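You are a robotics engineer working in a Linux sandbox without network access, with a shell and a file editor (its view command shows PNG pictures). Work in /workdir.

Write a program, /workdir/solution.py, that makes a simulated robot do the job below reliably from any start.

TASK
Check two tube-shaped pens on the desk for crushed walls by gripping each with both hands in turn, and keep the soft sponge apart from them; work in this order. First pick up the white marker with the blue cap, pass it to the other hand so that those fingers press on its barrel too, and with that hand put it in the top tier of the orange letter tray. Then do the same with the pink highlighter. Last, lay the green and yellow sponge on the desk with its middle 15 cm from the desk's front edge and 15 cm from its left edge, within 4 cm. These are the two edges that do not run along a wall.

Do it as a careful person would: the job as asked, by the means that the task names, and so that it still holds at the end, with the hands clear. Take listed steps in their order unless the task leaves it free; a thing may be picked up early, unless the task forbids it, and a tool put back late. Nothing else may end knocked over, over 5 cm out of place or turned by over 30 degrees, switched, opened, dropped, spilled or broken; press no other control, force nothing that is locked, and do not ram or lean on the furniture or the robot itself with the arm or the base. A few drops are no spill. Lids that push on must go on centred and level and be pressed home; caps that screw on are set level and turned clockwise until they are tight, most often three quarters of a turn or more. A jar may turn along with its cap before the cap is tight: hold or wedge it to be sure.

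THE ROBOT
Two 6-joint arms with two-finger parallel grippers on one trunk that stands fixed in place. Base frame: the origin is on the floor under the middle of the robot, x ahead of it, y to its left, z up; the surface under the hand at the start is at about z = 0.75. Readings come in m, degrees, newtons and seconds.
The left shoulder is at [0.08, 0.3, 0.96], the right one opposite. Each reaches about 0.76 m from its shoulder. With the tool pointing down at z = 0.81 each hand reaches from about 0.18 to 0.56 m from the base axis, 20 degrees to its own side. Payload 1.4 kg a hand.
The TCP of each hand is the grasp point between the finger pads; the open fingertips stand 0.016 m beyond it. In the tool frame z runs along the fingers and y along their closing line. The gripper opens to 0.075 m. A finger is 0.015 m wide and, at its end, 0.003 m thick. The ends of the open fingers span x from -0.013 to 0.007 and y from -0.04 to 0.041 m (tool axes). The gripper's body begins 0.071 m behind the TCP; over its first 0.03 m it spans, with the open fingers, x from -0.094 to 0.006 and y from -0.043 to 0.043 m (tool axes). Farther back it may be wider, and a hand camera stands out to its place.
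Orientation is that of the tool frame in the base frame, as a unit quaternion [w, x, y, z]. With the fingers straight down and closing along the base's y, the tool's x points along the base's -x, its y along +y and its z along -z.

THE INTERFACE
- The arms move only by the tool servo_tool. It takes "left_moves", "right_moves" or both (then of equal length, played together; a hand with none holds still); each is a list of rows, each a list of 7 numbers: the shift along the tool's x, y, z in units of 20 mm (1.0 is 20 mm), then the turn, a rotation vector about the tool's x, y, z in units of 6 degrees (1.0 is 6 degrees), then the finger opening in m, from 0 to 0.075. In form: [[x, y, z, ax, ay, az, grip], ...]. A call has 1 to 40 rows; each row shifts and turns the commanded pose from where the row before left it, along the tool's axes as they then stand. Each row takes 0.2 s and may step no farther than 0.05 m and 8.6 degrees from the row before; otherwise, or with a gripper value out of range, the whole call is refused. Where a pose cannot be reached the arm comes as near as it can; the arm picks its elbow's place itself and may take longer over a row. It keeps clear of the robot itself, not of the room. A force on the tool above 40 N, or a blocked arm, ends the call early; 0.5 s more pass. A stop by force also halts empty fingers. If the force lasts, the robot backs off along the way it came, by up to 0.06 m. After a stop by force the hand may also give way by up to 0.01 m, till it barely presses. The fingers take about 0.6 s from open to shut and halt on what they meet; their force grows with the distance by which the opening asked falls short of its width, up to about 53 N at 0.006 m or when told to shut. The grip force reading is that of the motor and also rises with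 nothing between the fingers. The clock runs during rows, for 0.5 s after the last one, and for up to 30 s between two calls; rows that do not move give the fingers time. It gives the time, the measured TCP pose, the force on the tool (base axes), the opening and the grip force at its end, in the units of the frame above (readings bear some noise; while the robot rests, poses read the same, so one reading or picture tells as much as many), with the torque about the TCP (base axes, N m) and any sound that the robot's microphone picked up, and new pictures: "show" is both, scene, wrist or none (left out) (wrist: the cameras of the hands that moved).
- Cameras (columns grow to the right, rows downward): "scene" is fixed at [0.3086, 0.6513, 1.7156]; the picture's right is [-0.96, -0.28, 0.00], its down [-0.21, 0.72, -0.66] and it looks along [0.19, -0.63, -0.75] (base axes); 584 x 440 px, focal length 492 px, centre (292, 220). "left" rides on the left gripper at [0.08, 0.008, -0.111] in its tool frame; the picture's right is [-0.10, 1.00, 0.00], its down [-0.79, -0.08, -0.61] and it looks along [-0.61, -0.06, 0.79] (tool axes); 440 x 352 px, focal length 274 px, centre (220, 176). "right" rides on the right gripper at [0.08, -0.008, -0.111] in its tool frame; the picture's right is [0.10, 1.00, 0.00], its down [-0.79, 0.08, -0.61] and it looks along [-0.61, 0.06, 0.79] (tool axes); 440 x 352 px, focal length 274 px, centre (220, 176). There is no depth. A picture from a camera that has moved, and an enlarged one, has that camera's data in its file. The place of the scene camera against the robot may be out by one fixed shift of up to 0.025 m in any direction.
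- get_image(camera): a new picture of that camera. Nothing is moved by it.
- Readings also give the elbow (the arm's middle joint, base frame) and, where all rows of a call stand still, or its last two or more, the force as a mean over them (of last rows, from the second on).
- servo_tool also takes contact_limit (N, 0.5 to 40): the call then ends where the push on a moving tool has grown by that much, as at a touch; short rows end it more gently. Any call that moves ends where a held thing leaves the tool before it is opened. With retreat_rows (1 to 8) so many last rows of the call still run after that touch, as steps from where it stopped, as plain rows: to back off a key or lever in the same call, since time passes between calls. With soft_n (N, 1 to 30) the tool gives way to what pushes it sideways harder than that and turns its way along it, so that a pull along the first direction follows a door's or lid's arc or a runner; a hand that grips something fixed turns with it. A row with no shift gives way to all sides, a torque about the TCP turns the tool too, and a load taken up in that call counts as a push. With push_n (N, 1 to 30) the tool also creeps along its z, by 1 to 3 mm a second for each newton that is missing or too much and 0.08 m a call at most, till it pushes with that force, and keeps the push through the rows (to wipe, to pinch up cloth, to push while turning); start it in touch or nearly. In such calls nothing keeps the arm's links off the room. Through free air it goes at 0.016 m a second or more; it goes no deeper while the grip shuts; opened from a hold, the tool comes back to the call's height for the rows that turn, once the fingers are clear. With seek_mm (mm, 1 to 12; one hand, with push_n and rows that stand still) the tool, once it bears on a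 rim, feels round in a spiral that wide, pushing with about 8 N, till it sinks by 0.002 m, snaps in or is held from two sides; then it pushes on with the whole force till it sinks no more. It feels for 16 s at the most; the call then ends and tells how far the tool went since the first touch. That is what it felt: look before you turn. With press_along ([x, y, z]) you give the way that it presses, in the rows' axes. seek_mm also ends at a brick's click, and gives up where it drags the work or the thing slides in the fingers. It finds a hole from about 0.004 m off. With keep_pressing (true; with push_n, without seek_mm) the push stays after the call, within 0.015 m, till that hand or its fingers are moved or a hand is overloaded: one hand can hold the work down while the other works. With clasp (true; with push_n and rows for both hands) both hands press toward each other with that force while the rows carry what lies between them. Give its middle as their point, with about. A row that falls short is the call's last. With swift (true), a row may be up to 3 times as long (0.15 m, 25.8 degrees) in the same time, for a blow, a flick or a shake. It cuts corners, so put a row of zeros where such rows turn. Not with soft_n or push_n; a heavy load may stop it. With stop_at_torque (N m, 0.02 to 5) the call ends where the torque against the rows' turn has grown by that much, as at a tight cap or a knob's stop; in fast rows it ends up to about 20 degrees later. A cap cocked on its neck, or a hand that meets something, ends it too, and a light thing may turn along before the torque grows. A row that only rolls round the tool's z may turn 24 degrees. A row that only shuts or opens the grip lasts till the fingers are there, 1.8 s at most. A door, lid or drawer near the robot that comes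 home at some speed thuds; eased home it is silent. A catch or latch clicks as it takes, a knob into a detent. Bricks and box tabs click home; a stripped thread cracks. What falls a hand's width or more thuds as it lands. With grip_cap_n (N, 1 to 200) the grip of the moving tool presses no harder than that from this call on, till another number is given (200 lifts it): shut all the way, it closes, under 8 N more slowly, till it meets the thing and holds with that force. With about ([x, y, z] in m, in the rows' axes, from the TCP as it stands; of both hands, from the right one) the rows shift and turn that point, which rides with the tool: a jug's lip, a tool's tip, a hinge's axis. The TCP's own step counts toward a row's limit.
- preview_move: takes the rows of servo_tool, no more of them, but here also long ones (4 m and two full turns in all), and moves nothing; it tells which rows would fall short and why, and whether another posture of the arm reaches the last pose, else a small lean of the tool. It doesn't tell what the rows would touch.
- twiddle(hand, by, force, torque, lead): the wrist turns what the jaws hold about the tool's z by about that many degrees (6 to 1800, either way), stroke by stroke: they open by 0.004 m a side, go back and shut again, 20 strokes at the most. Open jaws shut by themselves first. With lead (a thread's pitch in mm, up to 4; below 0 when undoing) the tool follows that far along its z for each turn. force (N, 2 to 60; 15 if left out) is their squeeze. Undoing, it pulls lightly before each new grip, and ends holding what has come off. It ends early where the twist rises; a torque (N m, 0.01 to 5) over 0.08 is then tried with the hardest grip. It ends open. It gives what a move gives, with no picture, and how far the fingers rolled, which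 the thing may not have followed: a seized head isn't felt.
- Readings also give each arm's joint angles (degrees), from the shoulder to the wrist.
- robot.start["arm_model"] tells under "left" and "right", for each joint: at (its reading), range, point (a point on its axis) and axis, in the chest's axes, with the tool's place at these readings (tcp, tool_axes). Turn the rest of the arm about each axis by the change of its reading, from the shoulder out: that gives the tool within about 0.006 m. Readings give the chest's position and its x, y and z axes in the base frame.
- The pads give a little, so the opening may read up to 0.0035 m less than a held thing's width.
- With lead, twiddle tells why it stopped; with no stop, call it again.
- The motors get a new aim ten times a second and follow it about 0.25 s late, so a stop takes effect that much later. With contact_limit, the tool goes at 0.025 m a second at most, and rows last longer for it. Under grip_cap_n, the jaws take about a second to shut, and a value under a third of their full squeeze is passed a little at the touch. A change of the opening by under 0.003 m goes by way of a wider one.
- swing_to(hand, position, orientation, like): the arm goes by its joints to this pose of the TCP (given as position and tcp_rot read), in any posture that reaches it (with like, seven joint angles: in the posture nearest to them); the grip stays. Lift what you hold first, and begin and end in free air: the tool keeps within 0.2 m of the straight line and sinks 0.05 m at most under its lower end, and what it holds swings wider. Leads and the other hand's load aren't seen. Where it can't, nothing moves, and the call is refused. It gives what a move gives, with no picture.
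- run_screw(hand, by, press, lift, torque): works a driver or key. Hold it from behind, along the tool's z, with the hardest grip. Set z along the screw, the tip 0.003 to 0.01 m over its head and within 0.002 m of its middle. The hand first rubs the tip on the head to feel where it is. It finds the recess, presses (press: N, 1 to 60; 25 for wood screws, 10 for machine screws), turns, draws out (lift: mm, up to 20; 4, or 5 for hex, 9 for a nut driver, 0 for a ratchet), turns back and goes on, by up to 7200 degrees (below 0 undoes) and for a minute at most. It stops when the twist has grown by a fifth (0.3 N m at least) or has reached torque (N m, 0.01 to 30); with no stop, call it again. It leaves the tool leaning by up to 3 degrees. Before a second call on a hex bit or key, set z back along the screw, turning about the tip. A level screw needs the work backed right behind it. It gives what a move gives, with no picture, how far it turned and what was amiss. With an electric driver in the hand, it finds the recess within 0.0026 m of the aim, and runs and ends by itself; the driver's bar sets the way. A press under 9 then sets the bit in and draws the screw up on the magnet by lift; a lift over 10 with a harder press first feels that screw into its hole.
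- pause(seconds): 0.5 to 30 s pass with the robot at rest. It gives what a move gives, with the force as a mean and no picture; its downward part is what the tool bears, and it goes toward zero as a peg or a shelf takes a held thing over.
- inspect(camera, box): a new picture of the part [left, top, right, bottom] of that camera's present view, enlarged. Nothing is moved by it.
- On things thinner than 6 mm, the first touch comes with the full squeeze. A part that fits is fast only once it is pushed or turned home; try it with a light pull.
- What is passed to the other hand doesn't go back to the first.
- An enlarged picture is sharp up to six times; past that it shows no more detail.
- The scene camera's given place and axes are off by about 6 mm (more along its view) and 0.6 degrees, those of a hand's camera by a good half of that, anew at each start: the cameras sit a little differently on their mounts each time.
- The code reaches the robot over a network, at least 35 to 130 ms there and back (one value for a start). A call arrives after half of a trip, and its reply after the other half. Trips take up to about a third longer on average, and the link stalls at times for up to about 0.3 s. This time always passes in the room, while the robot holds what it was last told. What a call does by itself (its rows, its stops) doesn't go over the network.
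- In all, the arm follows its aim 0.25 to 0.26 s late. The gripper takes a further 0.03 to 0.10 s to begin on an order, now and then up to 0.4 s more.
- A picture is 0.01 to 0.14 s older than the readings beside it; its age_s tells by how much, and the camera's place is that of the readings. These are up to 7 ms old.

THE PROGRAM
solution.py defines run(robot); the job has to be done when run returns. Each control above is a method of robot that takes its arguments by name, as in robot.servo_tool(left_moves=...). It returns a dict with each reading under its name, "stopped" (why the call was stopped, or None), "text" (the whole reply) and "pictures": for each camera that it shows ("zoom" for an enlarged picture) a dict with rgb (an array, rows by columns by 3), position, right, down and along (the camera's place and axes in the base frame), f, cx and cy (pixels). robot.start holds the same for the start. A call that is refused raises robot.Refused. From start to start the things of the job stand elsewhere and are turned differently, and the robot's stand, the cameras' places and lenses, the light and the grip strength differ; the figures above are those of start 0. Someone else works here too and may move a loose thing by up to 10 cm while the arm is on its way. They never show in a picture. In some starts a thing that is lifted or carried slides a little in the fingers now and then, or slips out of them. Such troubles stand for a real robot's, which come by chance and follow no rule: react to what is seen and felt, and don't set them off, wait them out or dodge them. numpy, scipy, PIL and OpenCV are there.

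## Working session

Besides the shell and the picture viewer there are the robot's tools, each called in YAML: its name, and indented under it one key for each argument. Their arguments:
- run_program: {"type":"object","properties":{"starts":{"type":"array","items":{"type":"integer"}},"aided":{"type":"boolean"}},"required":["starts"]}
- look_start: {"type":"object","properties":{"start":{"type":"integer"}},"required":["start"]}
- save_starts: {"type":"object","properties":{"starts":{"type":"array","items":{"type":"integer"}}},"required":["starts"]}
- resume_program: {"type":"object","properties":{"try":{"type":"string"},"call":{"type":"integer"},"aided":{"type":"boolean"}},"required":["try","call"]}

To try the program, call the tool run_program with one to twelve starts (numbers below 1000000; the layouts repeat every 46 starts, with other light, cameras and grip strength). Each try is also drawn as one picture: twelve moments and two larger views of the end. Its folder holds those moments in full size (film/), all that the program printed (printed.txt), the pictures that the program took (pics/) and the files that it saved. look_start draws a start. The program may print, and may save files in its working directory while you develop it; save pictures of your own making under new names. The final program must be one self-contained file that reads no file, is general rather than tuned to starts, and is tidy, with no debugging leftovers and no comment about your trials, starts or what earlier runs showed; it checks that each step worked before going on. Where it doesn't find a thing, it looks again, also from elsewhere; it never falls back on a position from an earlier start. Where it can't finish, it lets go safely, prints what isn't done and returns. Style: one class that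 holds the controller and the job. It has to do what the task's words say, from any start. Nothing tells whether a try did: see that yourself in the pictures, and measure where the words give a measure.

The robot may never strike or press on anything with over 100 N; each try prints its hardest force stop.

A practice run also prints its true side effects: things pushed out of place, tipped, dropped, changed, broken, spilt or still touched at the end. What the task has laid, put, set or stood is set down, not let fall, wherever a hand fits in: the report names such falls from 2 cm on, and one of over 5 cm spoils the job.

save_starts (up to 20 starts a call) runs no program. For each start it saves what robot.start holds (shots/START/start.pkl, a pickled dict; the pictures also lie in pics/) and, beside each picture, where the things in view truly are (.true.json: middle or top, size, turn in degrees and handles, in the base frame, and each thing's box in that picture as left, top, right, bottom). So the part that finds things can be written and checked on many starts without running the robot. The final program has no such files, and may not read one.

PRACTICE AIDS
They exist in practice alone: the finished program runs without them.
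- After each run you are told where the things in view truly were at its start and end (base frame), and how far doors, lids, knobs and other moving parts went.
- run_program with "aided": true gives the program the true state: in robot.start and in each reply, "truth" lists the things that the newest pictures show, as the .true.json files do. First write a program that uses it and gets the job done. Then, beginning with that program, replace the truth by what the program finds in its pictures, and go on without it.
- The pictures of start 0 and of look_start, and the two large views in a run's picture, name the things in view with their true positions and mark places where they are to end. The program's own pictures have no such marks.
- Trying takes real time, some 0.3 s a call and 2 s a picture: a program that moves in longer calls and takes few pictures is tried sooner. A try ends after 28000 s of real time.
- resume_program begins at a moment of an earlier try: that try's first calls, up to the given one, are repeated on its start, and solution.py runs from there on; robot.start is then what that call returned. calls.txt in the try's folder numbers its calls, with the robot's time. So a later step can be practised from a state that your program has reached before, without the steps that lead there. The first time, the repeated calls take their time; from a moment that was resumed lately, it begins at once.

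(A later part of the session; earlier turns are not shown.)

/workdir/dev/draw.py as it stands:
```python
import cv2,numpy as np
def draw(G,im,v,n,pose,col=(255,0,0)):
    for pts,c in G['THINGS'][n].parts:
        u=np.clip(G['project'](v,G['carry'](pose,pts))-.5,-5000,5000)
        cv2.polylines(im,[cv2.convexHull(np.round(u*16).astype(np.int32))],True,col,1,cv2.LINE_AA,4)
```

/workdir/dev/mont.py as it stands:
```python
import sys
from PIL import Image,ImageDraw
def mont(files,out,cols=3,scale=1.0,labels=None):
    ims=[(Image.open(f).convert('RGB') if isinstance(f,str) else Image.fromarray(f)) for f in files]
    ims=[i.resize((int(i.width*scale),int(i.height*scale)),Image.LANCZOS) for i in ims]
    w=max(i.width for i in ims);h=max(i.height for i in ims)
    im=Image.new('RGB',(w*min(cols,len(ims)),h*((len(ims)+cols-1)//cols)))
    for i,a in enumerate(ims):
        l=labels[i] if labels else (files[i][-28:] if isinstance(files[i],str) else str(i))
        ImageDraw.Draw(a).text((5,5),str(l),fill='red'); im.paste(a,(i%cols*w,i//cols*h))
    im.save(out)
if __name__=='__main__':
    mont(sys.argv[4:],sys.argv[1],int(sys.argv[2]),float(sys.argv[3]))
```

```bash
cd /workdir; sed -n 340,700p src/d_job.py; cat dev/tail.py; cat dev/sum.py
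```

```text
        steep = eye[2] - DESK_Z > 0.45 * norm(GROUND - eye, axis=2)
        self.ground = np.maximum(self.ground, seen * steep)

    def note(self, name, found):
        """Take a match as a thing's place if it is good enough, and tell whether it was."""
        if merit(found) > SURE:
            self.where[name] = levelled(found.pose)
        return merit(found) > SURE

    def spot(self, name, camera):
        """Seek a thing in a camera's picture, and tell whether it is there."""
        tray = None if name == "tray" else self.where["tray"]
        found = search(self.view(camera), name, tray)
        guess = found.pose if merit(found) > SURE / 2 else self.where.get(name)
        if camera == "scene" and name != "tray" and guess is not None:
            found = max(found, search(self.view(camera, name, guess), name, tray), key=merit)
        return self.note(name, found)

    def lookouts(self):
        """Cameras to look with: the scene's, with the arms in various places, then the hands'."""
        yield "scene"
        for swing in (100, 5):
            for hand in self.free_hands():
                self.travel(hand, parked(self.arm[hand], swing))
            yield "scene"
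        x, y = grid([0.08, 0.26, 0.44], [0.08, 0.26, 0.44])
        for point in carry(self.where["desk"], np.c_[x, y, np.full(x.shape, 0.2)]):
            hand = self.hover(point)
            if hand:
                yield hand

    def find(self, name):
        if not any(self.spot(name, camera) for camera in self.lookouts()):
            raise RuntimeError(f"the {name} wasn't found")

    def sights(self, hand):
        """Look at the sponge from widely different postures, and return the lines of sight."""
        arm = self.arm[hand]
        around, slant, roll, distance = np.random.default_rng(self.troubles).uniform(
            [0, 120, 0, 0.22], [360, 180, 360, 0.38], (20000, 4)).T
        tools = (self.where["sponge"] @ turn("z", around) @ turn("x", slant) @ turn("z", roll)
                 @ shift(z=-distance) @ turn("x", -18) @ inv(self.mount[hand]))
        tools = tools[joint_room(arm, tools) > 10][:1500]
        postures = joints_for(arm, tools[self.clearance(hand, tools, OPEN) > 0.07])
        tried, sights = [self.joints(hand)], []
        while len(sights) < 6:
            if len(tried) > min(len(postures), 10):
                raise RuntimeError(f"the {hand} hand sees too little of the sponge")
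            tried.append(postures[cdist(postures, tried).min(1).argmax()])
            self.travel(hand, pose_for(arm, tried[-1]))
            self.grip(hand, OPEN)
            view = self.view(hand)
            found = search(view, "sponge")
            if found.pose is not None:
                found = fit(view, "sponge", found.pose, (0.05, 0.05, 0.05, 10, 10, 15))
            if min(found.score, found.shown) > 0.78:
                line = inv(self.pose(hand)) @ [view.pose, found.pose @ LANDMARK]
                sights.append((self.joints(hand), origin(line)))
        self.stand_aside(hand)
        return sights

    def overlooks(self, hand, pose):
        """Whether a hand's camera looks down on a thing steeply enough to tell how it lies."""
        eye = origin(inv(pose) @ self.pose(hand) @ self.mount[hand])
        return eye[2] > 0.3 * norm(eye)

    def check_tray(self):
        """See where the tray stands now, with what lies in it."""
        tray = self.where["tray"]
        found = fit(self.view("scene"), "tray", tray, (0.1, 0.1, 0, 0, 0, 15), (0.03, 0.015, 0.005))
        for name, pose in self.where.items():
            if merit(found) > SURE and pose[2, 3] >= tray[2, 3]:
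                self.where[name] = found.pose @ inv(tray) @ pose

    def place_desk(self, views):
        """Find the desk's free corner; the tray's open side tells which edge is the front."""
        angles = heading(self.where["tray"]) - np.arange(55, 126)
        self.where["desk"] = search_desk(views, (0.35, -0.1), angles)

    def check_load(self):
        """Make sure that the load is still held, and see how it lies in the fingers now."""
        load, tool = self.load, self.pose(self.load.hand)
        if not self.holds(load.hand, load.name):
            raise RuntimeError(f"the {load.name} has left the hand")
        if self.overlooks(load.hand, tool @ load.pose):
            found = fit(self.view(load.hand), load.name, tool @ load.pose,
                        (0.01, 0.001, 0.001, 0, 4, 1))
            if merit(found) > SURE:
                load.pose = inv(tool) @ found.pose

    # Planning

    def plan_handover(self, pen):
        """Where the first hand offers the pen, and the second hand's hold in the pen's frame."""
        giver, taker = self.giver, self.taker
        x, y, z, yaw, roll, apart = grid(
            [0.36, 0.42, 0.54], [-0.2, -0.14, -0.08, 0.0, 0.1], [0.81, 0.84, 0.88],
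            np.arange(-180, 180, 15), np.arange(-75, 76, 15), [-100, -80, 80, 100])
        pens = shift(x, y, z) @ turn("z", yaw) @ turn("x", roll)
        holds = shift(THINGS[pen].holds[0]) @ turn("x", apart)
        gives = pens @ inv(self.load.pose)
        takes = (pens @ holds)[:, None] @ TAKE_STAGES
        room = np.c_[joint_room(self.arm[giver], gives[:, None] @ shift(z=[0, -0.06])),
                     joint_room(self.arm[taker], takes)].min(1)
        aside = parked(self.arm[giver], 70)
        # A pen that slips should fall little, on the desk and within the second hand's reach.
        bonus = (4e-4 * np.minimum(room, 25) + 0.3 * np.minimum(self.inland(pens), 0.11) - 0.1 * z
                 - 0.04 * norm(origin(pens) - self.arm[taker].base, axis=1))
        scores = np.full(len(pens), -np.inf)
        for i in sorted(np.flatnonzero(room > 10), key=lambda i: -bonus[i]):
            if bonus[i] + 0.022 > scores.max():
                gap = min(
                    self.clearance(giver, gives[i:i + 1], PEN_OPENING)[0] - 0.01,
                    self.clearance(taker, takes[i], TAKE_OPENING, pen, aside).min() - 0.015,
                    self.clearance(taker, takes[i], TAKE_OPENING, pen, gives[i]).min())
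                if gap > 0.005:
                    scores[i] = bonus[i] + min(gap, 0.022)
        best = self.choose(scores, None, f"pass the {pen}")
        return gives[best], holds[best]

    def choose(self, scores, earlier, purpose):
        """The index of the best score, or the earlier choice if that is nearly as good.

        After troubles the scores are jumbled a little, so that the same isn't tried again.
        """
        if scores.max() == -np.inf:
            raise RuntimeError(f"no way to {purpose}")
        jumble = np.random.default_rng(self.troubles).random(len(scores))
        scores = scores + 0.003 * self.troubles * jumble
        if earlier is not None and scores[earlier] > scores.max() - 0.006:
            return earlier
        return scores.argmax()

    def inland(self, poses):
        """How far each pose is from the nearer of the desk's free edges."""
        return origin(inv(self.where["desk"]) @ poses)[..., :2].min(-1)

    def lowest(self, hand, poses, width):
        """The height of the lowest point of fingertips and load, for each tool pose."""
        rows = filling(self.load.name)
        tips = hand_spheres(self.arm[hand], width)
        rows = np.r_[np.c_[carry(self.load.pose, rows[:, :3]), rows[:, 3]], tips[tips[:, 2] > 0]]
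        return (carry(poses, rows[:, :3])[..., 2] - rows[:, 3]).min(-1)

    def spheres(self, hand, poses, width, skip):
        """Centres and radii for an arm and its load, and which of them are fingers or load."""
        centres, radii = arm_spheres(self.arm[hand], poses, width)
        low = radii < 0.007
        if self.load and self.load.hand == hand and self.load.name != skip:
            rows = filling(self.load.name)
            centres = np.concatenate([centres, carry(poses @ self.load.pose, rows[:, :3])], -2)
            radii, low = np.r_[radii, rows[:, 3]], np.r_[low, [True] * len(rows)]
        return centres, radii, low

    def clearance(self, hand, poses, width, skip=None, other=None, give=0.0):
        """How near an arm and its load come to anything, for each tool pose.

        skip names a thing to leave out. other is the other hand's pose, if not its present one.
        Fingers and load count as farther from the desk and the tray's floors by give.
        """
        centres, radii, low = self.spheres(hand, poses, width, skip)
        obstacles = [box for name, pose in self.where.items() if name != skip
                     for box in boxes(name, pose)]
        outer = norm(centres - self.arm[hand].base, axis=-1) > 0.1
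        gaps = [(box_distance(carry(inv(pose), centres), half) - radii + give * bears * low)
                .min(-1, where=outer, initial=1) for pose, half, bears in obstacles + TRUNK]
        partner = "left" if hand == "right" else "right"
        others, sizes, _ = self.spheres(partner, self.pose(partner) if other is None else other,
                                        max(self.width(partner), RELEASE_OPENING), skip)
        gaps.append([((cdist(own, others) - sizes).min(1) - radii).min() for own in centres])
        return np.min([*gaps, own_clearance(self.arm[hand], poses, width)], 0)

    def rate(self, hand, poses, porches, width, skip=None):
        """How good tool poses are to come down to from their porches, by clearance and reach."""
        arm = self.arm[hand]
        room = np.minimum(joint_room(arm, poses) - 3, joint_room(arm, porches))
        gap = np.zeros(len(poses))
        gap[room > 0] = np.minimum(self.clearance(hand, poses[room > 0], width, skip, give=0.04),
                                   self.clearance(hand, porches[room > 0], width, skip))
        return np.where(gap > 0.002, np.minimum(gap, 0.03) + 4e-4 * np.minimum(room, 17), -np.inf)

    def rate_grips(self, name, hand, use):
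        grips, _, costs = grasps(name, use)
        tools = self.where[name] @ grips
        width = PEN_OPENING if name in PENS else OPEN
        return self.rate(hand, tools, porch(tools), width, name) - costs

    def route(self, hand, goal):
        """Tool poses that lead to a goal, by a short way that keeps well clear of everything."""
        arm, width = self.arm[hand], max(self.opening[hand], self.width(hand))
        ends = np.array([self.pose(hand), goal])
        at_ends = self.clearance(hand, ends, width)
        nodes = np.concatenate([retreats(arm, pose) for pose in ends])
        joints = joints_for(arm, nodes)
        last = len(retreats(arm, ends[0]))

        @cache
        def leg(start, end):
            count = int(norm(joints[end] - joints[start]) / 4) + 2
            poses = pose_for(arm, np.linspace(joints[start], joints[end], count)[1:])
            wanted = (at_ends + 0.2 * cdist(origin(poses), origin(ends))).min(1, initial=0.05)
            return poses, (wanted - self.clearance(hand, poses, width)).max(initial=0.005)

        def toll(way):
            carried = self.load is not None and self.load.hand == hand
            return (0.02 * norm(np.diff(origin(nodes[way]), axis=0), axis=1).sum()
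                    + 0.1 * carried * max(0.06 - self.inland(nodes[way]).min(), 0))

        least, best = np.inf, None
        for way in sorted(([0, a, b, last] for a in range(last) for b in range(last, len(nodes))),
                          key=toll):
            legs = [way[:2], way[2:], way[1:3]]
            if all(toll(way) + leg(*pair)[1] < least for pair in legs):
                least, best = toll(way) + max(leg(*pair)[1] for pair in legs), way
        path = np.concatenate([leg(*pair)[0] for pair in zip(best, best[1:])])
        if self.clearance(hand, path, width).min() < at_ends.min(initial=0.025) - 0.012:
            raise RuntimeError("no free way for the arm")
        return path

    # Moving

    def joints(self, hand):
        return joints_for(self.given[hand], read_pose(self.reading, hand))

    def pose(self, hand):
        return pose_for(self.arm[hand], self.joints(hand))

    def width(self, hand):
        return self.reading[hand + "_width"]

    def holds(self, hand, name):
        width = 2 * THINGS[name].half[1]
        return 0.5 * width < self.width(hand) < width + 0.003

    def free_hands(self):
        return [hand for hand in (self.taker, self.giver)
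                if self.load is None or self.load.hand != hand]

    def play(self, hand, postures, step=0.012, **options):
        """Lead a hand straight from posture to posture, a step in each row."""
        arm = self.given[hand]
        poses = between(pose_for(arm, [self.aim[hand], *postures]), step)
        for first in range(0, len(poses), 40):
            part = [pose_for(arm, self.aim[hand]), *poses[first:first + 40]]
            rows = [[*(to_vector(inv(a) @ b) / ROW_UNITS).tolist(), self.opening[hand]]
                    for a, b in zip(part, part[1:])]
            self.reading = reply = self.robot.servo_tool(**{hand + "_moves": rows}, **options)
            self.aim[hand] = joints_for(arm, part[-1])
            short = [float(gap) for gap in re.findall(r"short by ([\d.]+) m", reply["text"])]
            if reply["stopped"] or short:
                self.aim = {side: self.joints(side) for side in SIDE}
                self.adrift = set(SIDE)
            self.stay()
            if reply["stopped"] or any(short):
                raise RuntimeError(reply["stopped"] or f"the {hand} arm fell short")

    def stay(self):
        """Aim hands at where they are if their aim isn't known, as after a move was cut short."""
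        for hand in sorted(self.adrift):
            posture = self.joints(hand)
            with suppress(self.robot.Refused):
                self.reading = self.robot.swing_to(hand=hand,
                                                   position=self.reading[hand + "_position"],
                                                   orientation=self.reading[hand + "_tcp_rot"])
                self.aim[hand] = posture
                self.adrift.remove(hand)

    def grip(self, hand, opening, **options):
        self.opening[hand] = opening
        self.play(hand, [self.aim[hand]] * 3, **options)

    def settle(self, hand, goal, step=0.012, tries=1):
        """Go straight to a pose, leading each joint by as much as friction holds it back."""
        wanted = joints_for(self.arm[hand], goal)
        for attempt in range(tries):
            if near(self.pose(hand), goal, 0.002, 1.5):
                break
            now = self.joints(hand)
            lag, way = self.aim[hand] - now, wanted - now
            kept = (np.abs(way) < 0.12) | ((lag * way > 0) & (attempt > 0))
            lead = JOINT_LAG * np.where(kept, np.clip(lag / JOINT_LAG, -1.8, 1.8), np.sign(way))
            self.play(hand, [now + lead, wanted + lead], step)

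    def touch_down(self, hand, goal):
        """Go down to a pose, and on till the hand lags by more than friction accounts for."""
        arm = self.arm[hand]
        slack = 0.033 * norm((origin(goal) - arm.base)[:2])
        self.settle(hand, shift(z=0.3 * slack) @ goal, step=0.004)
        for _ in range(7):
            aim = pose_for(arm, self.aim[hand])
            if self.pose(hand)[2, 3] - aim[2, 3] > slack:
                return
            self.play(hand, [joints_for(arm, shift(z=-0.003 - 0.3 * slack) @ aim)], 0.004)
        raise RuntimeError("the hand met nothing to rest on")

    def rise(self, hand, z):
        if z > self.pose(hand)[2, 3]:
            self.settle(hand, shift(z=z - self.pose(hand)[2, 3]) @ self.pose(hand))

    def travel(self, hand, goal):
        self.play(hand, joints_for(self.arm[hand], self.route(hand, goal)), 0.04)

    def hover(self, point):
        """Bring a free hand to a point to look down from there; tell which, or None."""
        yaw, pitch = grid(np.arange(-180, 180, 15), [0, 15, 30, 45])
        poses = shift(*point) @ turn("z", yaw) @ shift(-0.001 * pitch) @ grasp(pitch, 0.01)
        scores = {hand: self.rate(hand, poses, poses, OPEN) - 4e-4 * pitch
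                  for hand in self.free_hands()[::-1]}
        hand = max(scores, key=lambda hand: scores[hand].max())
        if scores[hand].max() == -np.inf:
            return None
        self.travel(hand, poses[scores[hand].argmax()])
        return hand

    def stand_aside(self, hand):
        """Park an arm where it hides least of the desk from the scene camera."""
        x, y = grid(np.arange(0.2, 0.75, 0.05), np.arange(-0.5, 0.3, 0.05))
        arm = self.arm[hand]
        sights = np.linspace(np.c_[x, y, np.full(x.shape, DESK_Z)], origin(self.scene.pose), 30)

        def hidden(swing):
            centres, radii = arm_spheres(arm, parked(arm, swing), OPEN)
            gaps = cdist(sights.reshape(-1, 3), centres[radii > 0.01]).min(1).reshape(30, -1)
            return (gaps.min(0) < 0.06).sum() + 0.05 * abs(swing - 70)

        goal = parked(arm, min((10, 40, 70, 100), key=hidden))
        if not near(self.pose(hand), goal, 0.03, 10):
            if "tray" not in self.where:
                self.play(hand, [joints_for(arm, parked(arm, 0))], 0.03)
            self.travel(hand, goal)


def run(robot):
    PenCheck(robot).run()


# ======== development build only: log every call for offline replay
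import pickle as _pickle
class _Proxy:
    def __init__(s, robot):
        s._r = robot; s.start = robot.start; s.Refused = robot.Refused; s.log = [("start", {}, s._strip(robot.start))]
    def _strip(s, r):
        return {**r, "pictures": {c: {k: v for k, v in p.items() if k != "rgb"} for c, p in r.get("pictures", {}).items()}}
    def __getattr__(s, n):
        def f(**k):
            r = getattr(s._r, n)(**k); s.log.append((n, k, s._strip(r))); return r
        return f
_run = run
def run(robot):
    p = _Proxy(robot)
    try:
        _run(p)
    finally:
        _pickle.dump(p.log, open("log.pkl", "wb"))
"""sum.py RUNPREFIX : one line per (aided) run from its log"""
import sys,glob,pickle,json,os,re
exec(open('/workdir/src/a_head.py').read())
DF='/workdir/dev/desks.json'; DESK=json.load(open(DF)) if os.path.exists(DF) else {}
def P(t): return shift(*t.get('centre',t.get('top')))@turn('z',t.get('yaw',0))
for d in sorted(glob.glob('/workdir/runs/'+sys.argv[1]+'*'),key=lambda d:(d.split('_')[0],int(d.split('start')[1]))):
    if not os.path.exists(d+'/log.pkl'): continue
    s=int(d.split('start')[1]); L=pickle.load(open(d+'/log.pkl','rb')); T={};T0={}
    for l in L:
        for t in l[2].get('truth') or []: T[t['name']]=t; T0.setdefault(t['name'],t)
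    if 'desk top' in T: DESK[str(s%46)]=[*T['desk top']['top'],T['desk top']['yaw']]
    line='%s L%d %ds'%(os.path.basename(d),s%46,[l[2]['clock'] for l in L if 'clock' in l[2]][-1])
    if T:
        Y=P(T['third letter tray'])@turn('z',90)
        for n in('marker pen','highlighter'): line+=' %s%s'%(n[0],(origin(inv(Y)@P(T[n]))*1e3).round().astype(int))
        line+=' tray%d'%(1e3*norm(origin(Y)-origin(P(T0['third letter tray']))))
        if str(s%46) in DESK and 'sponge' in T:
            k=DESK[str(s%46)]; D=shift(*k[:3])@turn('z',k[3]-.4)@shift(-1.207/2+.15,-.981/2+.15); line+=' sponge%s'%(origin(inv(D)@P(T['sponge']))*1e3).round().astype(int)
    print(line,[(i,l[2]['stopped'][:60]) for i,l in enumerate(L) if l[2].get('stopped')] or '')
json.dump(DESK,open(DF,'w'))
```

run_program:
  starts: [138,140,149,161,172,157,158,163]
  aided: true

```text
start 138: the program ran to its end; ended at 463 s after 173 calls; force stops 0; side effects: none; picture: runs/030_start138/film.png
truly, at the start (base frame, m): marker pen middle [0.506, -0.353, 0.759], turned 60.0 degrees; third letter tray top [0.772, 0.103, 0.934], turned -46.0 degrees; highlighter middle [0.268, -0.364, 0.758], turned 77.0 degrees; sponge middle [0.46, -0.148, 0.766]; desk top top [0.894, -0.377, 0.75], turned -45.0 degrees; eraser middle [0.383, -0.494, 0.756], turned -45.0 degrees; lower front tray link middle [0.636, -0.03, 0.825], turned to 0.0 degrees (shut 0.0, open 39.0); upper front tray link middle [0.689, 0.022, 0.914], turned to 0.0 degrees (shut 0.0, open 39.0); second tray tier middle [0.735, 0.067, 0.856], turned to 0.0 degrees (shut 0.0, open 39.0); three-tier letter tray middle [0.666, -0.001, 0.784], turned -46.0 degrees; lower rear tray link middle [0.758, 0.09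, 0.825], turned to 0.0 degrees (shut 0.0, open 39.0); third tray tier middle [0.788, 0.119, 0.945], turned to 0.0 degrees (shut 0.0, open 39.0); upper rear tray link middle [0.811, 0.142, 0.914], turned to 0.0 degrees (shut 0.0, open 39.0); voucher file cover middle [0.818, -0.353, 0.752], turned to -0.0 degrees (shut 101.0, open 0.0)
truly, at the end (base frame, m): marker pen middle [0.724, 0.012, 0.942], turned 6.0 degrees; third letter tray top [0.772, 0.103, 0.934], turned -46.0 degrees; highlighter middle [0.718, 0.08, 0.943], turned 27.0 degrees; sponge middle [0.333, -0.29, 0.766]; desk top top [0.894, -0.377, 0.75], turned -45.0 degrees; eraser middle [0.383, -0.494, 0.756], turned -45.0 degrees
truly, parts that move: lower front tray link turns from 0 (shut) to 39 (open) degrees: 0 at the start, 0 to 0 on the way, 0 at the end; upper front tray link turns from 0 (shut) to 39 (open) degrees: 0 at the start, 0 to 0 on the way, 0 at the end; second tray tier turns from 0 (shut) to 39 (open) degrees: 0 at the start, 0 to 0 on the way, 0 at the end; lower rear tray link turns from 0 (shut) to 39 (open) degrees: 0 at the start, 0 to 0 on the way, 0 at the end; third tray tier turns from 0 (shut) to 39 (open) degrees: 0 at the start, 0 to 0 on the way, 0 at the end; upper rear tray link turns from 0 (shut) to 39 (open) degrees: 0 at the start, 0 to 0 on the way, 0 at the end; voucher file cover turns from 101 (shut) to 0 (open) degrees: -0 at the start, -0 to -0 on the way, -0 at the end; bill file cover turns from 101 (shut) to 0 (open) degrees: -0 at the start, -0 to -0 on the way, -0 at the end
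All done.

start 140: the program ran to its end; ended at 1029 s after 402 calls; force stops 0; side effects: none; picture: runs/030_start140/film.png
truly, at the start (base frame, m): marker pen middle [0.576, -0.132, 0.759], turned 1.0 degrees; third letter tray top [0.781, 0.233, 0.934], turned -46.0 degrees; highlighter middle [0.289, -0.161, 0.758], turned -162.0 degrees; sponge middle [0.449, 0.032, 0.766]; eraser middle [0.392, -0.364, 0.756], turned -45.0 degrees; lower front tray link middle [0.645, 0.1, 0.825], turned to 0.0 degrees (shut 0.0, open 39.0); upper front tray link middle [0.699, 0.152, 0.914], turned to 0.0 degrees (shut 0.0, open 39.0); three-tier letter tray middle [0.675, 0.128, 0.784], turned -46.0 degrees; second tray tier middle [0.744, 0.196, 0.856], turned to 0.0 degrees (shut 0.0, open 39.0); lower rear tray link middle [0.767, 0.219, 0.825], turned to 0.0 degrees (shut 0.0, open 39.0); third tray tier middle [0.797, 0.248, 0.945], turned to 0.0 degrees (shut 0.0, open 39.0); upper rear tray link middle [0.821, 0.272, 0.914], turned to 0.0 degrees (shut 0.0, open 39.0); voucher file cover middle [0.818, -0.282, 0.752], turned to -0.0 degrees (shut 101.0, open 0.0)
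truly, at the end (base frame, m): marker pen middle [0.765, 0.142, 0.942], turned 18.0 degrees; third letter tray top [0.781, 0.233, 0.934], turned -46.0 degrees; highlighter middle [0.738, 0.219, 0.943], turned 35.0 degrees; sponge middle [0.335, -0.221, 0.766]
truly, parts that move: lower front tray link turns from 0 (shut) to 39 (open) degrees: 0 at the start, 0 to 0 on the way, 0 at the end; upper front tray link turns from 0 (shut) to 39 (open) degrees: 0 at the start, 0 to 0 on the way, 0 at the end; second tray tier turns from 0 (shut) to 39 (open) degrees: 0 at the start, 0 to 0 on the way, 0 at the end; lower rear tray link turns from 0 (shut) to 39 (open) degrees: 0 at the start, 0 to 0 on the way, 0 at the end; third tray tier turns from 0 (shut) to 39 (open) degrees: 0 at the start, 0 to 0 on the way, 0 at the end; upper rear tray link turns from 0 (shut) to 39 (open) degrees: 0 at the start, 0 to 0 on the way, 0 at the end; voucher file cover turns from 101 (shut) to 0 (open) degrees: -0 at the start, -0 to -0 on the way, -0 at the end; bill file cover turns from 101 (shut) to 0 (open) degrees: -0 at the start, -0 to -0 on the way, -0 at the end
Trouble in passing the marker into the top tier: the marker wasn't found
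Trouble in passing the marker into the top tier: the marker wasn't found
Trouble in passing the marker into the top tier: the marker wasn't found
Trouble in passing the marker into the top tier: the marker wasn't found
Trouble in passing the marker into the top tier: the marker wasn't found
Trouble in passing the marker into the top tier: the marker wasn't found
All done.

start 149: the program ran to its end; ended at 519 s after 206 calls; force stops 0; side effects: none; picture: runs/030_start149/film.png
truly, at the start (base frame, m): marker pen middle [0.408, -0.156, 0.759], turned 124.0 degrees; third letter tray top [0.786, 0.188, 0.934], turned -46.0 degrees; highlighter middle [0.265, -0.168, 0.758], turned -157.0 degrees; sponge middle [0.395, -0.008, 0.766]; eraser middle [0.397, -0.409, 0.756], turned -45.0 degrees; lower front tray link middle [0.65, 0.055, 0.825], turned to 0.0 degrees (shut 0.0, open 39.0); upper front tray link middle [0.704, 0.107, 0.914], turned to 0.0 degrees (shut 0.0, open 39.0); three-tier letter tray middle [0.68, 0.084, 0.784], turned -46.0 degrees; second tray tier middle [0.749, 0.152, 0.856], turned to 0.0 degrees (shut 0.0, open 39.0); lower rear tray link middle [0.772, 0.175, 0.825], turned to 0.0 degrees (shut 0.0, open 39.0); third tray tier middle [0.802, 0.204, 0.945], turned to 0.0 degrees (shut 0.0, open 39.0); upper rear tray link middle [0.826, 0.227, 0.914], turned to 0.0 degrees (shut 0.0, open 39.0)
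truly, at the end (base frame, m): marker pen middle [0.764, 0.116, 0.942], turned 24.0 degrees; third letter tray top [0.786, 0.188, 0.934], turned -46.0 degrees; highlighter middle [0.75, 0.168, 0.943], turned 27.0 degrees; sponge middle [0.365, -0.187, 0.766]; eraser middle [0.397, -0.409, 0.756], turned -45.0 degrees
truly, parts that move: lower front tray link turns from 0 (shut) to 39 (open) degrees: 0 at the start, 0 to 0 on the way, 0 at the end; upper front tray link turns from 0 (shut) to 39 (open) degrees: 0 at the start, 0 to 0 on the way, 0 at the end; second tray tier turns from 0 (shut) to 39 (open) degrees: 0 at the start, 0 to 0 on the way, 0 at the end; lower rear tray link turns from 0 (shut) to 39 (open) degrees: 0 at the start, 0 to 0 on the way, 0 at the end; third tray tier turns from 0 (shut) to 39 (open) degrees: 0 at the start, 0 to 0 on the way, 0 at the end; upper rear tray link turns from 0 (shut) to 39 (open) degrees: 0 at the start, 0 to 0 on the way, 0 at the end; bill file cover turns from 101 (shut) to 0 (open) degrees: -0 at the start, -0 to -0 on the way, -0 at the end; voucher file cover turns from 101 (shut) to 0 (open) degrees: -0 at the start, -0 to -0 on the way, -0 at the end
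Trouble in passing the highlighter into the top tier: stopped in row 18 (right hand): the held thing left the tool; the commanded pose is now the measured one
All done.

start 161: the program ran to its end; ended at 1008 s after 365 calls; force stops 0; side effects: none; picture: runs/030_start161/film.png
truly, at the start (base frame, m): marker pen middle [0.518, -0.146, 0.759], turned 46.0 degrees; third letter tray top [0.777, 0.237, 0.934], turned -46.0 degrees; highlighter middle [0.288, -0.169, 0.758], turned -174.0 degrees; sponge middle [0.418, -0.013, 0.766]; eraser middle [0.388, -0.36, 0.756], turned -45.0 degrees; lower front tray link middle [0.641, 0.104, 0.825], turned to 0.0 degrees (shut 0.0, open 39.0); upper front tray link middle [0.694, 0.156, 0.914], turned to 0.0 degrees (shut 0.0, open 39.0); three-tier letter tray middle [0.67, 0.133, 0.784], turned -46.0 degrees; second tray tier middle [0.74, 0.201, 0.856], turned to 0.0 degrees (shut 0.0, open 39.0); lower rear tray link middle [0.763, 0.224, 0.825], turned to 0.0 degrees (shut 0.0, open 39.0); third tray tier middle [0.793, 0.253, 0.945], turned to 0.0 degrees (shut 0.0, open 39.0); upper rear tray link middle [0.816, 0.276, 0.914], turned to 0.0 degrees (shut 0.0, open 39.0); voucher file cover middle [0.818, -0.282, 0.752], turned to -0.0 degrees (shut 101.0, open 0.0)
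truly, at the end (base frame, m): marker pen middle [0.764, 0.136, 0.944], turned 10.0 degrees; third letter tray top [0.777, 0.237, 0.934], turned -45.0 degrees; highlighter middle [0.288, -0.169, 0.758], turned -174.0 degrees; sponge middle [0.418, -0.013, 0.766]; desk top top [0.894, -0.306, 0.75], turned -45.0 degrees; eraser middle [0.388, -0.36, 0.756], turned -45.0 degrees
truly, parts that move: lower front tray link turns from 0 (shut) to 39 (open) degrees: 0 at the start, 0 to 0 on the way, 0 at the end; upper front tray link turns from 0 (shut) to 39 (open) degrees: 0 at the start, 0 to 0 on the way, 0 at the end; second tray tier turns from 0 (shut) to 39 (open) degrees: 0 at the start, 0 to 0 on the way, 0 at the end; lower rear tray link turns from 0 (shut) to 39 (open) degrees: 0 at the start, 0 to 0 on the way, 0 at the end; third tray tier turns from 0 (shut) to 39 (open) degrees: 0 at the start, 0 to 0 on the way, 0 at the end; upper rear tray link turns from 0 (shut) to 39 (open) degrees: 0 at the start, 0 to 0 on the way, 0 at the end; voucher file cover turns from 101 (shut) to 0 (open) degrees: -0 at the start, -0 to -0 on the way, -0 at the end; bill file cover turns from 101 (shut) to 0 (open) degrees: -0 at the start, -0 to -0 on the way, -0 at the end
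Trouble in passing the marker into the top tier: the marker wasn't found
Trouble in passing the marker into the top tier: the marker wasn't found
Trouble in passing the marker into the top tier: the marker wasn't found
Trouble in passing the marker into the top tier: the marker wasn't found
Trouble in passing the marker into the top tier: the marker wasn't found
Trouble in passing the marker into the top tier: the marker wasn't found
Trouble in passing the marker into the top tier: the marker wasn't found
Trouble in passing the marker into the top tier: the marker wasn't found
Trouble in passing the marker into the top tier: the marker wasn't found
Not done: passing the marker into the top tier; passing the highlighter into the top tier; finding the desk's edges; laying the sponge at its place

start 172: the program ran to its end; ended at 597 s after 221 calls; force stops 0; side effects: none; picture: runs/030_start172/film.png
truly, at the start (base frame, m): marker pen middle [0.689, -0.015, 0.759], turned 168.0 degrees; third letter tray top [0.623, 0.491, 0.934], turned -1.0 degrees; highlighter middle [0.581, -0.091, 0.758], turned -78.0 degrees; sponge middle [0.525, 0.035, 0.766]; desk top top [1.049, 0.266, 0.75], turned 0.0 degrees; lower front tray link middle [0.621, 0.301, 0.825], turned to 0.0 degrees (shut 0.0, open 39.0); upper front tray link middle [0.622, 0.375, 0.914], turned to 0.0 degrees (shut 0.0, open 39.0); three-tier letter tray middle [0.621, 0.342, 0.784], turned -1.0 degrees; second tray tier middle [0.622, 0.439, 0.856], turned to 0.0 degrees (shut 0.0, open 39.0); lower rear tray link middle [0.622, 0.472, 0.825], turned to 0.0 degrees (shut 0.0, open 39.0); third tray tier middle [0.623, 0.513, 0.945], turned to 0.0 degrees (shut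 0.0, open 39.0); upper rear tray link middle [0.623, 0.546, 0.914], turned to 0.0 degrees (shut 0.0, open 39.0); eraser middle [0.77, -0.206, 0.756], turned 0.0 degrees
truly, at the end (base frame, m): marker pen middle [0.68, 0.419, 0.942], turned 60.0 degrees; third letter tray top [0.622, 0.491, 0.934], turned -1.0 degrees; highlighter middle [0.602, 0.418, 0.943], turned 71.0 degrees; sponge middle [0.598, -0.073, 0.766]; desk top top [1.049, 0.266, 0.75], turned 0.0 degrees
truly, parts that move: lower front tray link turns from 0 (shut) to 39 (open) degrees: 0 at the start, 0 to 0 on the way, 0 at the end; upper front tray link turns from 0 (shut) to 39 (open) degrees: 0 at the start, 0 to 0 on the way, 0 at the end; second tray tier turns from 0 (shut) to 39 (open) degrees: 0 at the start, 0 to 0 on the way, 0 at the end; lower rear tray link turns from 0 (shut) to 39 (open) degrees: 0 at the start, 0 to 0 on the way, 0 at the end; third tray tier turns from 0 (shut) to 39 (open) degrees: 0 at the start, 0 to 0 on the way, 0 at the end; upper rear tray link turns from 0 (shut) to 39 (open) degrees: 0 at the start, 0 to 0 on the way, 0 at the end; voucher file cover turns from 101 (shut) to 0 (open) degrees: -0 at the start, -0 to -0 on the way, -0 at the end; bill file cover turns from 101 (shut) to 0 (open) degrees: -0 at the start, -0 to -0 on the way, -0 at the end
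All done.

start 157: the program ran to its end; ended at 443 s after 169 calls; force stops 0; side effects: none; picture: runs/030_start157/film.png
truly, at the start (base frame, m): marker pen middle [0.467, -0.124, 0.759], turned 38.0 degrees; third letter tray top [0.797, 0.2, 0.934], turned -46.0 degrees; highlighter middle [0.447, -0.334, 0.758], turned -32.0 degrees; sponge middle [0.416, 0.003, 0.766]; desk top top [0.929, -0.271, 0.75], turned -45.0 degrees; eraser middle [0.409, -0.397, 0.756], turned -45.0 degrees; lower front tray link middle [0.662, 0.066, 0.825], turned to 0.0 degrees (shut 0.0, open 39.0); upper front tray link middle [0.715, 0.119, 0.914], turned to 0.0 degrees (shut 0.0, open 39.0); three-tier letter tray middle [0.691, 0.095, 0.784], turned -46.0 degrees; second tray tier middle [0.76, 0.163, 0.856], turned to 0.0 degrees (shut 0.0, open 39.0); lower rear tray link middle [0.784, 0.186, 0.825], turned to 0.0 degrees (shut 0.0, open 39.0); third tray tier middle [0.813, 0.215, 0.945], turned to 0.0 degrees (shut 0.0, open 39.0); upper rear tray link middle [0.837, 0.238, 0.914], turned to 0.0 degrees (shut 0.0, open 39.0)
truly, at the end (base frame, m): marker pen middle [0.769, 0.108, 0.942], turned 15.0 degrees; third letter tray top [0.797, 0.2, 0.934], turned -46.0 degrees; highlighter middle [0.752, 0.175, 0.943], turned 25.0 degrees; sponge middle [0.365, -0.19, 0.766]; eraser middle [0.409, -0.397, 0.756], turned -45.0 degrees
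truly, parts that move: lower front tray link turns from 0 (shut) to 39 (open) degrees: 0 at the start, 0 to 0 on the way, 0 at the end; upper front tray link turns from 0 (shut) to 39 (open) degrees: 0 at the start, 0 to 0 on the way, 0 at the end; second tray tier turns from 0 (shut) to 39 (open) degrees: 0 at the start, 0 to 0 on the way, 0 at the end; lower rear tray link turns from 0 (shut) to 39 (open) degrees: 0 at the start, 0 to 0 on the way, 0 at the end; third tray tier turns from 0 (shut) to 39 (open) degrees: 0 at the start, 0 to 0 on the way, 0 at the end; upper rear tray link turns from 0 (shut) to 39 (open) degrees: 0 at the start, 0 to 0 on the way, 0 at the end; voucher file cover turns from 101 (shut) to 0 (open) degrees: -0 at the start, -0 to -0 on the way, -0 at the end; bill file cover turns from 101 (shut) to 0 (open) degrees: -0 at the start, -0 to -0 on the way, -0 at the end
All done.

start 158: the program ran to its end; ended at 443 s after 174 calls; force stops 0; side effects: none; picture: runs/030_start158/film.png
truly, at the start (base frame, m): marker pen middle [0.538, -0.271, 0.759], turned -80.0 degrees; third letter tray top [0.807, 0.139, 0.934], turned -46.0 degrees; highlighter middle [0.346, -0.331, 0.758], turned 17.0 degrees; sponge middle [0.482, -0.133, 0.766]; desk top top [0.929, -0.342, 0.75], turned -45.0 degrees; eraser middle [0.419, -0.458, 0.756], turned -45.0 degrees; lower front tray link middle [0.672, 0.006, 0.825], turned to 0.0 degrees (shut 0.0, open 39.0); upper front tray link middle [0.725, 0.058, 0.914], turned to 0.0 degrees (shut 0.0, open 39.0); three-tier letter tray middle [0.701, 0.034, 0.784], turned -46.0 degrees; second tray tier middle [0.77, 0.102, 0.856], turned to 0.0 degrees (shut 0.0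, open 39.0); lower rear tray link middle [0.794, 0.125, 0.825], turned to 0.0 degrees (shut 0.0, open 39.0)
truly, at the end (base frame, m): marker pen middle [0.764, 0.067, 0.944], turned 12.0 degrees; third letter tray top [0.807, 0.139, 0.934], turned -46.0 degrees; highlighter middle [0.757, 0.104, 0.943], turned 14.0 degrees; sponge middle [0.366, -0.257, 0.766]; desk top top [0.929, -0.342, 0.75], turned -45.0 degrees; eraser middle [0.419, -0.458, 0.756], turned -45.0 degrees
truly, parts that move: lower front tray link turns from 0 (shut) to 39 (open) degrees: 0 at the start, 0 to 0 on the way, 0 at the end; upper front tray link turns from 0 (shut) to 39 (open) degrees: 0 at the start, 0 to 0 on the way, 0 at the end; second tray tier turns from 0 (shut) to 39 (open) degrees: 0 at the start, 0 to 0 on the way, 0 at the end; lower rear tray link turns from 0 (shut) to 39 (open) degrees: 0 at the start, 0 to 0 on the way, 0 at the end; voucher file cover turns from 101 (shut) to 0 (open) degrees: -0 at the start, -0 to -0 on the way, -0 at the end; third tray tier turns from 0 (shut) to 39 (open) degrees: 0 at the start, 0 to 0 on the way, 0 at the end; upper rear tray link turns from 0 (shut) to 39 (open) degrees: 0 at the start, 0 to 0 on the way, 0 at the end; bill file cover turns from 101 (shut) to 0 (open) degrees: -0 at the start, -0 to -0 on the way, -0 at the end
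All done.

start 163: the program ran to its end; ended at 433 s after 168 calls; force stops 0; side effects: none; picture: runs/030_start163/film.png
truly, at the start (base frame, m): marker pen middle [0.516, -0.164, 0.759], turned -42.0 degrees; third letter tray top [0.804, 0.28, 0.934], turned -46.0 degrees; highlighter middle [0.377, -0.165, 0.758], turned 81.0 degrees; sponge middle [0.419, 0.033, 0.766]; eraser middle [0.416, -0.317, 0.756], turned -45.0 degrees; lower front tray link middle [0.669, 0.147, 0.825], turned to 0.0 degrees (shut 0.0, open 39.0); upper front tray link middle [0.722, 0.199, 0.914], turned to 0.0 degrees (shut 0.0, open 39.0); three-tier letter tray middle [0.698, 0.176, 0.784], turned -46.0 degrees; second tray tier middle [0.767, 0.244, 0.856], turned to 0.0 degrees (shut 0.0, open 39.0); lower rear tray link middle [0.791, 0.267, 0.825], turned to 0.0 degrees (shut 0.0, open 39.0); third tray tier middle [0.82, 0.296, 0.945], turned to 0.0 degrees (shut 0.0, open 39.0)
truly, at the end (base frame, m): marker pen middle [0.779, 0.204, 0.942], turned 16.0 degrees; third letter tray top [0.804, 0.28, 0.934], turned -46.0 degrees; highlighter middle [0.761, 0.263, 0.943], turned 26.0 degrees; sponge middle [0.368, -0.183, 0.766]
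truly, parts that move: lower front tray link turns from 0 (shut) to 39 (open) degrees: 0 at the start, 0 to 0 on the way, 0 at the end; upper front tray link turns from 0 (shut) to 39 (open) degrees: 0 at the start, 0 to 0 on the way, 0 at the end; second tray tier turns from 0 (shut) to 39 (open) degrees: 0 at the start, 0 to 0 on the way, 0 at the end; lower rear tray link turns from 0 (shut) to 39 (open) degrees: 0 at the start, 0 to 0 on the way, 0 at the end; third tray tier turns from 0 (shut) to 39 (open) degrees: 0 at the start, 0 to 0 on the way, 0 at the end; upper rear tray link turns from 0 (shut) to 39 (open) degrees: 0 at the start, 0 to 0 on the way, 0 at the end; voucher file cover turns from 101 (shut) to 0 (open) degrees: -0 at the start, -0 to -0 on the way, -0 at the end; bill file cover turns from 101 (shut) to 0 (open) degrees: -0 at the start, -0 to -0 on the way, -0 at the end
All done.
```

```bash
cd /workdir; python dev/sum.py 030; cat dev/replay.py; ls runs/030_start161 runs/030_start161/pics | head -60
```

```text
030_start138 L0 463s m[-98 -32   8] h[-55  21   9] tray0 sponge[-2  2 16] 
030_start140 L2 1029s m[-75 -54   8] h[-41  20   9] tray0 sponge[ 0  2 16] 
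030_start149 L11 518s m[-66 -37   8] h[-40  11   9] tray0 sponge[-2 -2 16] [(129, 'stopped in row 18 (right hand): the held thing left the tool')]
030_start157 L19 442s m[-84 -47   8] h[-50  13   9] tray0 sponge[ 0 -4 16] 
030_start158 L20 443s m[-81 -22  10] h[-60  10   9] tray0 sponge[-2 -1 16] 
030_start161 L23 1008s m[-81 -62  10] h[-633   59 -176] tray0 sponge[-89 207  16] 
030_start163 L25 433s m[-71 -37   8] h[-43  18   9] tray0 sponge[-3  3 16] 
030_start172 L34 597s m[-71 -59   8] h[-73  19   9] tray1 sponge[ 5 -2 16] 
"""replay.py RUN [from to] : re-run the run's own solution.py against its log, tracing; draws fits into v/fits"""
import sys,os,time,pickle,glob,traceback; sys.path.insert(0,'/workdir/dev')
import numpy as np,cv2
from PIL import Image
from draw import draw
from mont import mont
NM={'marker':'marker pen','highlighter':'highlighter','sponge':'sponge','tray':'third letter tray'}
np.set_printoptions(precision=1,suppress=True,linewidth=200)
class End(BaseException): pass
class Fake:
    class Refused(Exception): pass
    def __init__(s,d):
        s.d=d; s.log=pickle.load(open(d+'/log.pkl','rb')); s.i=0; s.T={}; s.no=dict(zip([i for i,l in enumerate(s.log) if l[2]['pictures']],sorted({int(os.path.basename(f).split('_')[0]) for f in glob.glob(d+'/pics/*.png')}))); s.start=s.get(0); s.on=None
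    def get(s,i):
        r=s.log[i][2]; r={**r,'pictures':{c:{**p,'rgb':np.array(Image.open('%s/pics/%03d_%s.png'%(s.d,s.no[i],c)).convert('RGB'))} for c,p in r['pictures'].items()}}
        for c,p in r['pictures'].items(): s.pic=p; s.cam=c
        if r['pictures']: s.T={t['name']:t for t in r.get('truth',[]) or []}
        return r
    def __getattr__(s,n):
        def f(**k):
            s.i+=1
            if s.i>=len(s.log) or s.log[s.i][0]!=n: raise End('end/diverged at %d %s'%(s.i,n))
            r=s.get(s.i)
            if s.on: s.on(n,k,r)
            return r
        return f
def replay(d,lo=0,hi=9999,src=None,moves=True,quiet=False):
    code=open(src or d+'/solution.py').read().split('# ======== development')[0]; G={}; exec(code,G)
    R=Fake(d); fits=[]; C=G['PenCheck']; depth=[0]; ev=[]
    def say(*a):
        if lo<=R.i<=hi and not quiet: print('%3d'%R.i,*a)
    def wrapv(fn):
        f0=G[fn]
        def f(view,name,*a,**k):
            depth[0]+=1; t0=time.time(); r=f0(view,name,*a,**k); depth[0]-=1
            if depth[0]==0:
                line='  %s %s %s s%.2f v%.2f'%(fn,R.cam,name[:4],r.score,r.shown); im=R.pic['rgb'].copy(); im[view.clear<.5]//=2; e=None
                if r.pose is not None:
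                    draw(G,im,view,name,r.pose); t=R.T.get(NM[name])
                    if fn!='search': line+=' d %s'%(G['to_vector'](np.linalg.inv(a[0])@r.pose)*[1e3,1e3,1e3,1,1,1]).round().astype(int)
                    else: line+=' at %s %d'%((r.pose[:3,3]*1e3).astype(int),G['heading'](r.pose))
                    if t: e=(r.pose[:3,3]-t.get('centre',t.get('top')))*1e3; line+=' err %s'%e.round().astype(int)+(' %d'%((G['heading'](r.pose)-t['yaw']-90*(name=='tray')+180)%360-180) if 'yaw' in t else '')
                say(line); ev.append((R.i,fn,R.cam,name,r,e))
                if lo<=R.i<=hi: fits.append((R.i,im))
            return r
        G[fn]=f
    wrapv('fit');wrapv('search')
    fa=G['fit_arms']
    def fa2(*a):
        r=fa(*a); say('ARMS',{h:v.zeros for h,v in r[0].items()},r[1]*1e3,'miss %.1f'%(r[2]*1e3)); ev.append((R.i,'arms',r)); return r
    G['fit_arms']=fa2
    def wrapm(m):
        f0=getattr(C,m)
        def f(self,*a,**k):
            say(m,*[x for x in a if isinstance(x,(str,float))]); ev.append((R.i,m,a)); return f0(self,*a,**k)
        f.__name__=m; setattr(C,m,f)
    for m in('calibrate','pick','hand_over','put_in_tray','set_down','measure_desk','lay_sponge','lay_within_reach'):
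        if hasattr(C,m): wrapm(m)
    job=C(R); last=[time.time()]
    def on(n,k,r):
        if R.i>hi: raise End('')
        dt=time.time()-last[0]; last[0]=time.time()
        if n=='servo_tool' and (moves or r['stopped']):
            for h in('left','right'):
                if h+'_moves' in k:
                    p=G['pose_for'](job.arm[h],G['joints_for'](job.given[h],G['read_pose'](r,h))); who=[f.name for f in traceback.extract_stack() if f.filename=='<string>']; who=[w for w in who if w not in('run','persist','play')][-2:]
                    say('%s %s n%d %s moved %s F%s w%.1f/%d'%('.'.join(who),h[0],len(k[h+'_moves']),(p[:3,3]*1e3).round().astype(int),((p-G['pose_for'](job.arm[h],job.aim[h]))[:3,3]*1e3).round().astype(int),np.round(r[h+'_contact_force']).astype(int),r[h+'_width']*1e3,r[h+'_gripper_force']),r['stopped'] or '','cpu %.1f'%dt if dt>1.5 else '')
    R.on=on; G['print']=lambda *a:say('PRINT',*a)
    try: job.run()
    except End as e: say(e)
    except Exception: traceback.print_exc()
    return dict(G=G,job=job,fits=fits,R=R,ev=ev)
if __name__=='__main__':
    a=sys.argv[1:]; mv='-m' in a; a=[x for x in a if x!='-m']
    d=sorted(glob.glob('/workdir/runs/*'+a[0]))[-1]
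    o=replay(d,*map(int,a[1:3]),moves=mv)
    os.makedirs('/workdir/v/fits',exist_ok=True)
    for f in glob.glob('/workdir/v/fits/*'): os.remove(f)
    for i,im in o['fits']: Image.fromarray(im).resize((440,int(440*im.shape[0]/im.shape[1]))).save('/workdir/v/fits/%03d.png'%i)
runs/030_start161:
calls.txt
film
film.png
log.pkl
pics
printed.txt
solution.py

runs/030_start161/pics:
000_left.json
000_left.png
000_right.json
000_right.png
000_scene.json
000_scene.png
007_scene.json
007_scene.png
008_scene.json
008_scene.png
009_scene.json
009_scene.png
010_zoom.json
010_zoom.png
015_right.json
015_right.png
020_right.json
020_right.png
026_right.json
026_right.png
031_right.json
031_right.png
035_right.json
035_right.png
039_right.json
039_right.png
046_left.json
046_left.png
051_left.json
051_left.png
056_left.json
056_left.png
061_left.json
061_left.png
065_left.json
065_left.png
069_left.json
069_left.png
073_scene.json
073_scene.png
074_zoom.json
074_zoom.png
075_scene.json
075_scene.png
076_scene.json
076_scene.png
077_scene.json
077_scene.png
078_zoom.json
078_zoom.png
```

View /workdir/runs/030_start161/film.png

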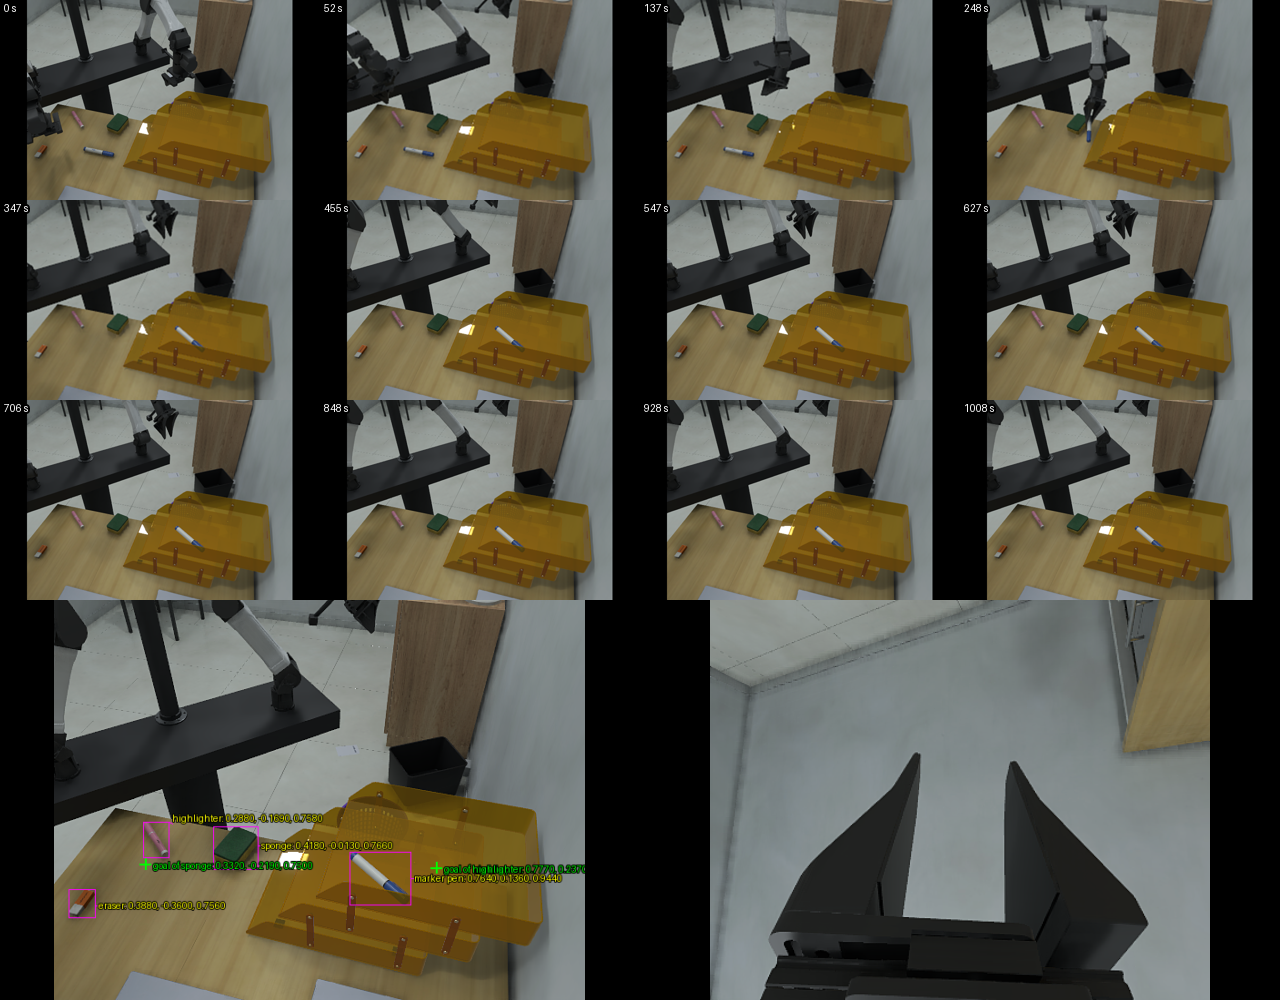

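```bash
cd /workdir; python dev/replay.py 030_start161 100 160 | cut -c1-150; ls v/fits
```

```text
100   search scene mark s0.41 v0.63 at [761 141 942] 11 err [-2  6 -1] 1
101   search zoom mark s0.47 v0.68 at [762 141 943] 11 err [-2  5 -1] 1
104   search scene mark s0.33 v0.58 at [755 140 943] 12 err [-9  4 -1] 2
105   search zoom mark s0.47 v0.68 at [762 141 943] 11 err [-2  5 -1] 1
107   search right mark s0.00 v0.00
109   search right mark s0.00 v0.00
111   search right mark s0.00 v0.00
113   search right mark s0.00 v0.00
115   search right mark s0.00 v0.00
117   search right mark s0.00 v0.00
119   search right mark s0.00 v0.00
121   search right mark s0.00 v0.00
123   search right mark s0.00 v0.00
123 PRINT Trouble in passing the marker into the top tier: the marker wasn't found
126   search scene mark s0.40 v0.63 at [761 141 943] 11 err [-3  6 -1] 1
127   search zoom mark s0.47 v0.67 at [762 141 943] 11 err [-2  5 -1] 1
130   search scene mark s0.41 v0.63 at [761 141 943] 11 err [-3  6 -1] 1
131   search zoom mark s0.48 v0.68 at [762 141 943] 11 err [-2  6 -1] 1
134   search scene mark s0.41 v0.63 at [761 141 943] 11 err [-2  5 -1] 1
135   search zoom mark s0.48 v0.68 at [762 141 943] 11 err [-1  5 -1] 1
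137   search right mark s0.00 v0.00
139   search right mark s0.00 v0.00
141   search right mark s0.00 v0.00
143   search right mark s0.00 v0.00
145   search right mark s0.00 v0.00
147   search right mark s0.00 v0.00
149   search right mark s0.00 v0.00
151   search right mark s0.00 v0.00
153   search right mark s0.00 v0.00
153 PRINT Trouble in passing the marker into the top tier: the marker wasn't found
156   search scene mark s0.41 v0.63 at [762 141 943] 11 err [-2  5 -1] 1
157   search zoom mark s0.48 v0.68 at [762 141 943] 11 err [-1  6 -1] 1
160   search scene mark s0.41 v0.63 at [761 141 943] 11 err [-2  6 -1] 1
100.png
101.png
104.png
105.png
107.png
109.png
111.png
113.png
115.png
117.png
119.png
121.png
123.png
126.png
127.png
130.png
131.png
134.png
135.png
137.png
139.png
141.png
143.png
145.png
147.png
149.png
151.png
153.png
156.png
157.png
160.png
```

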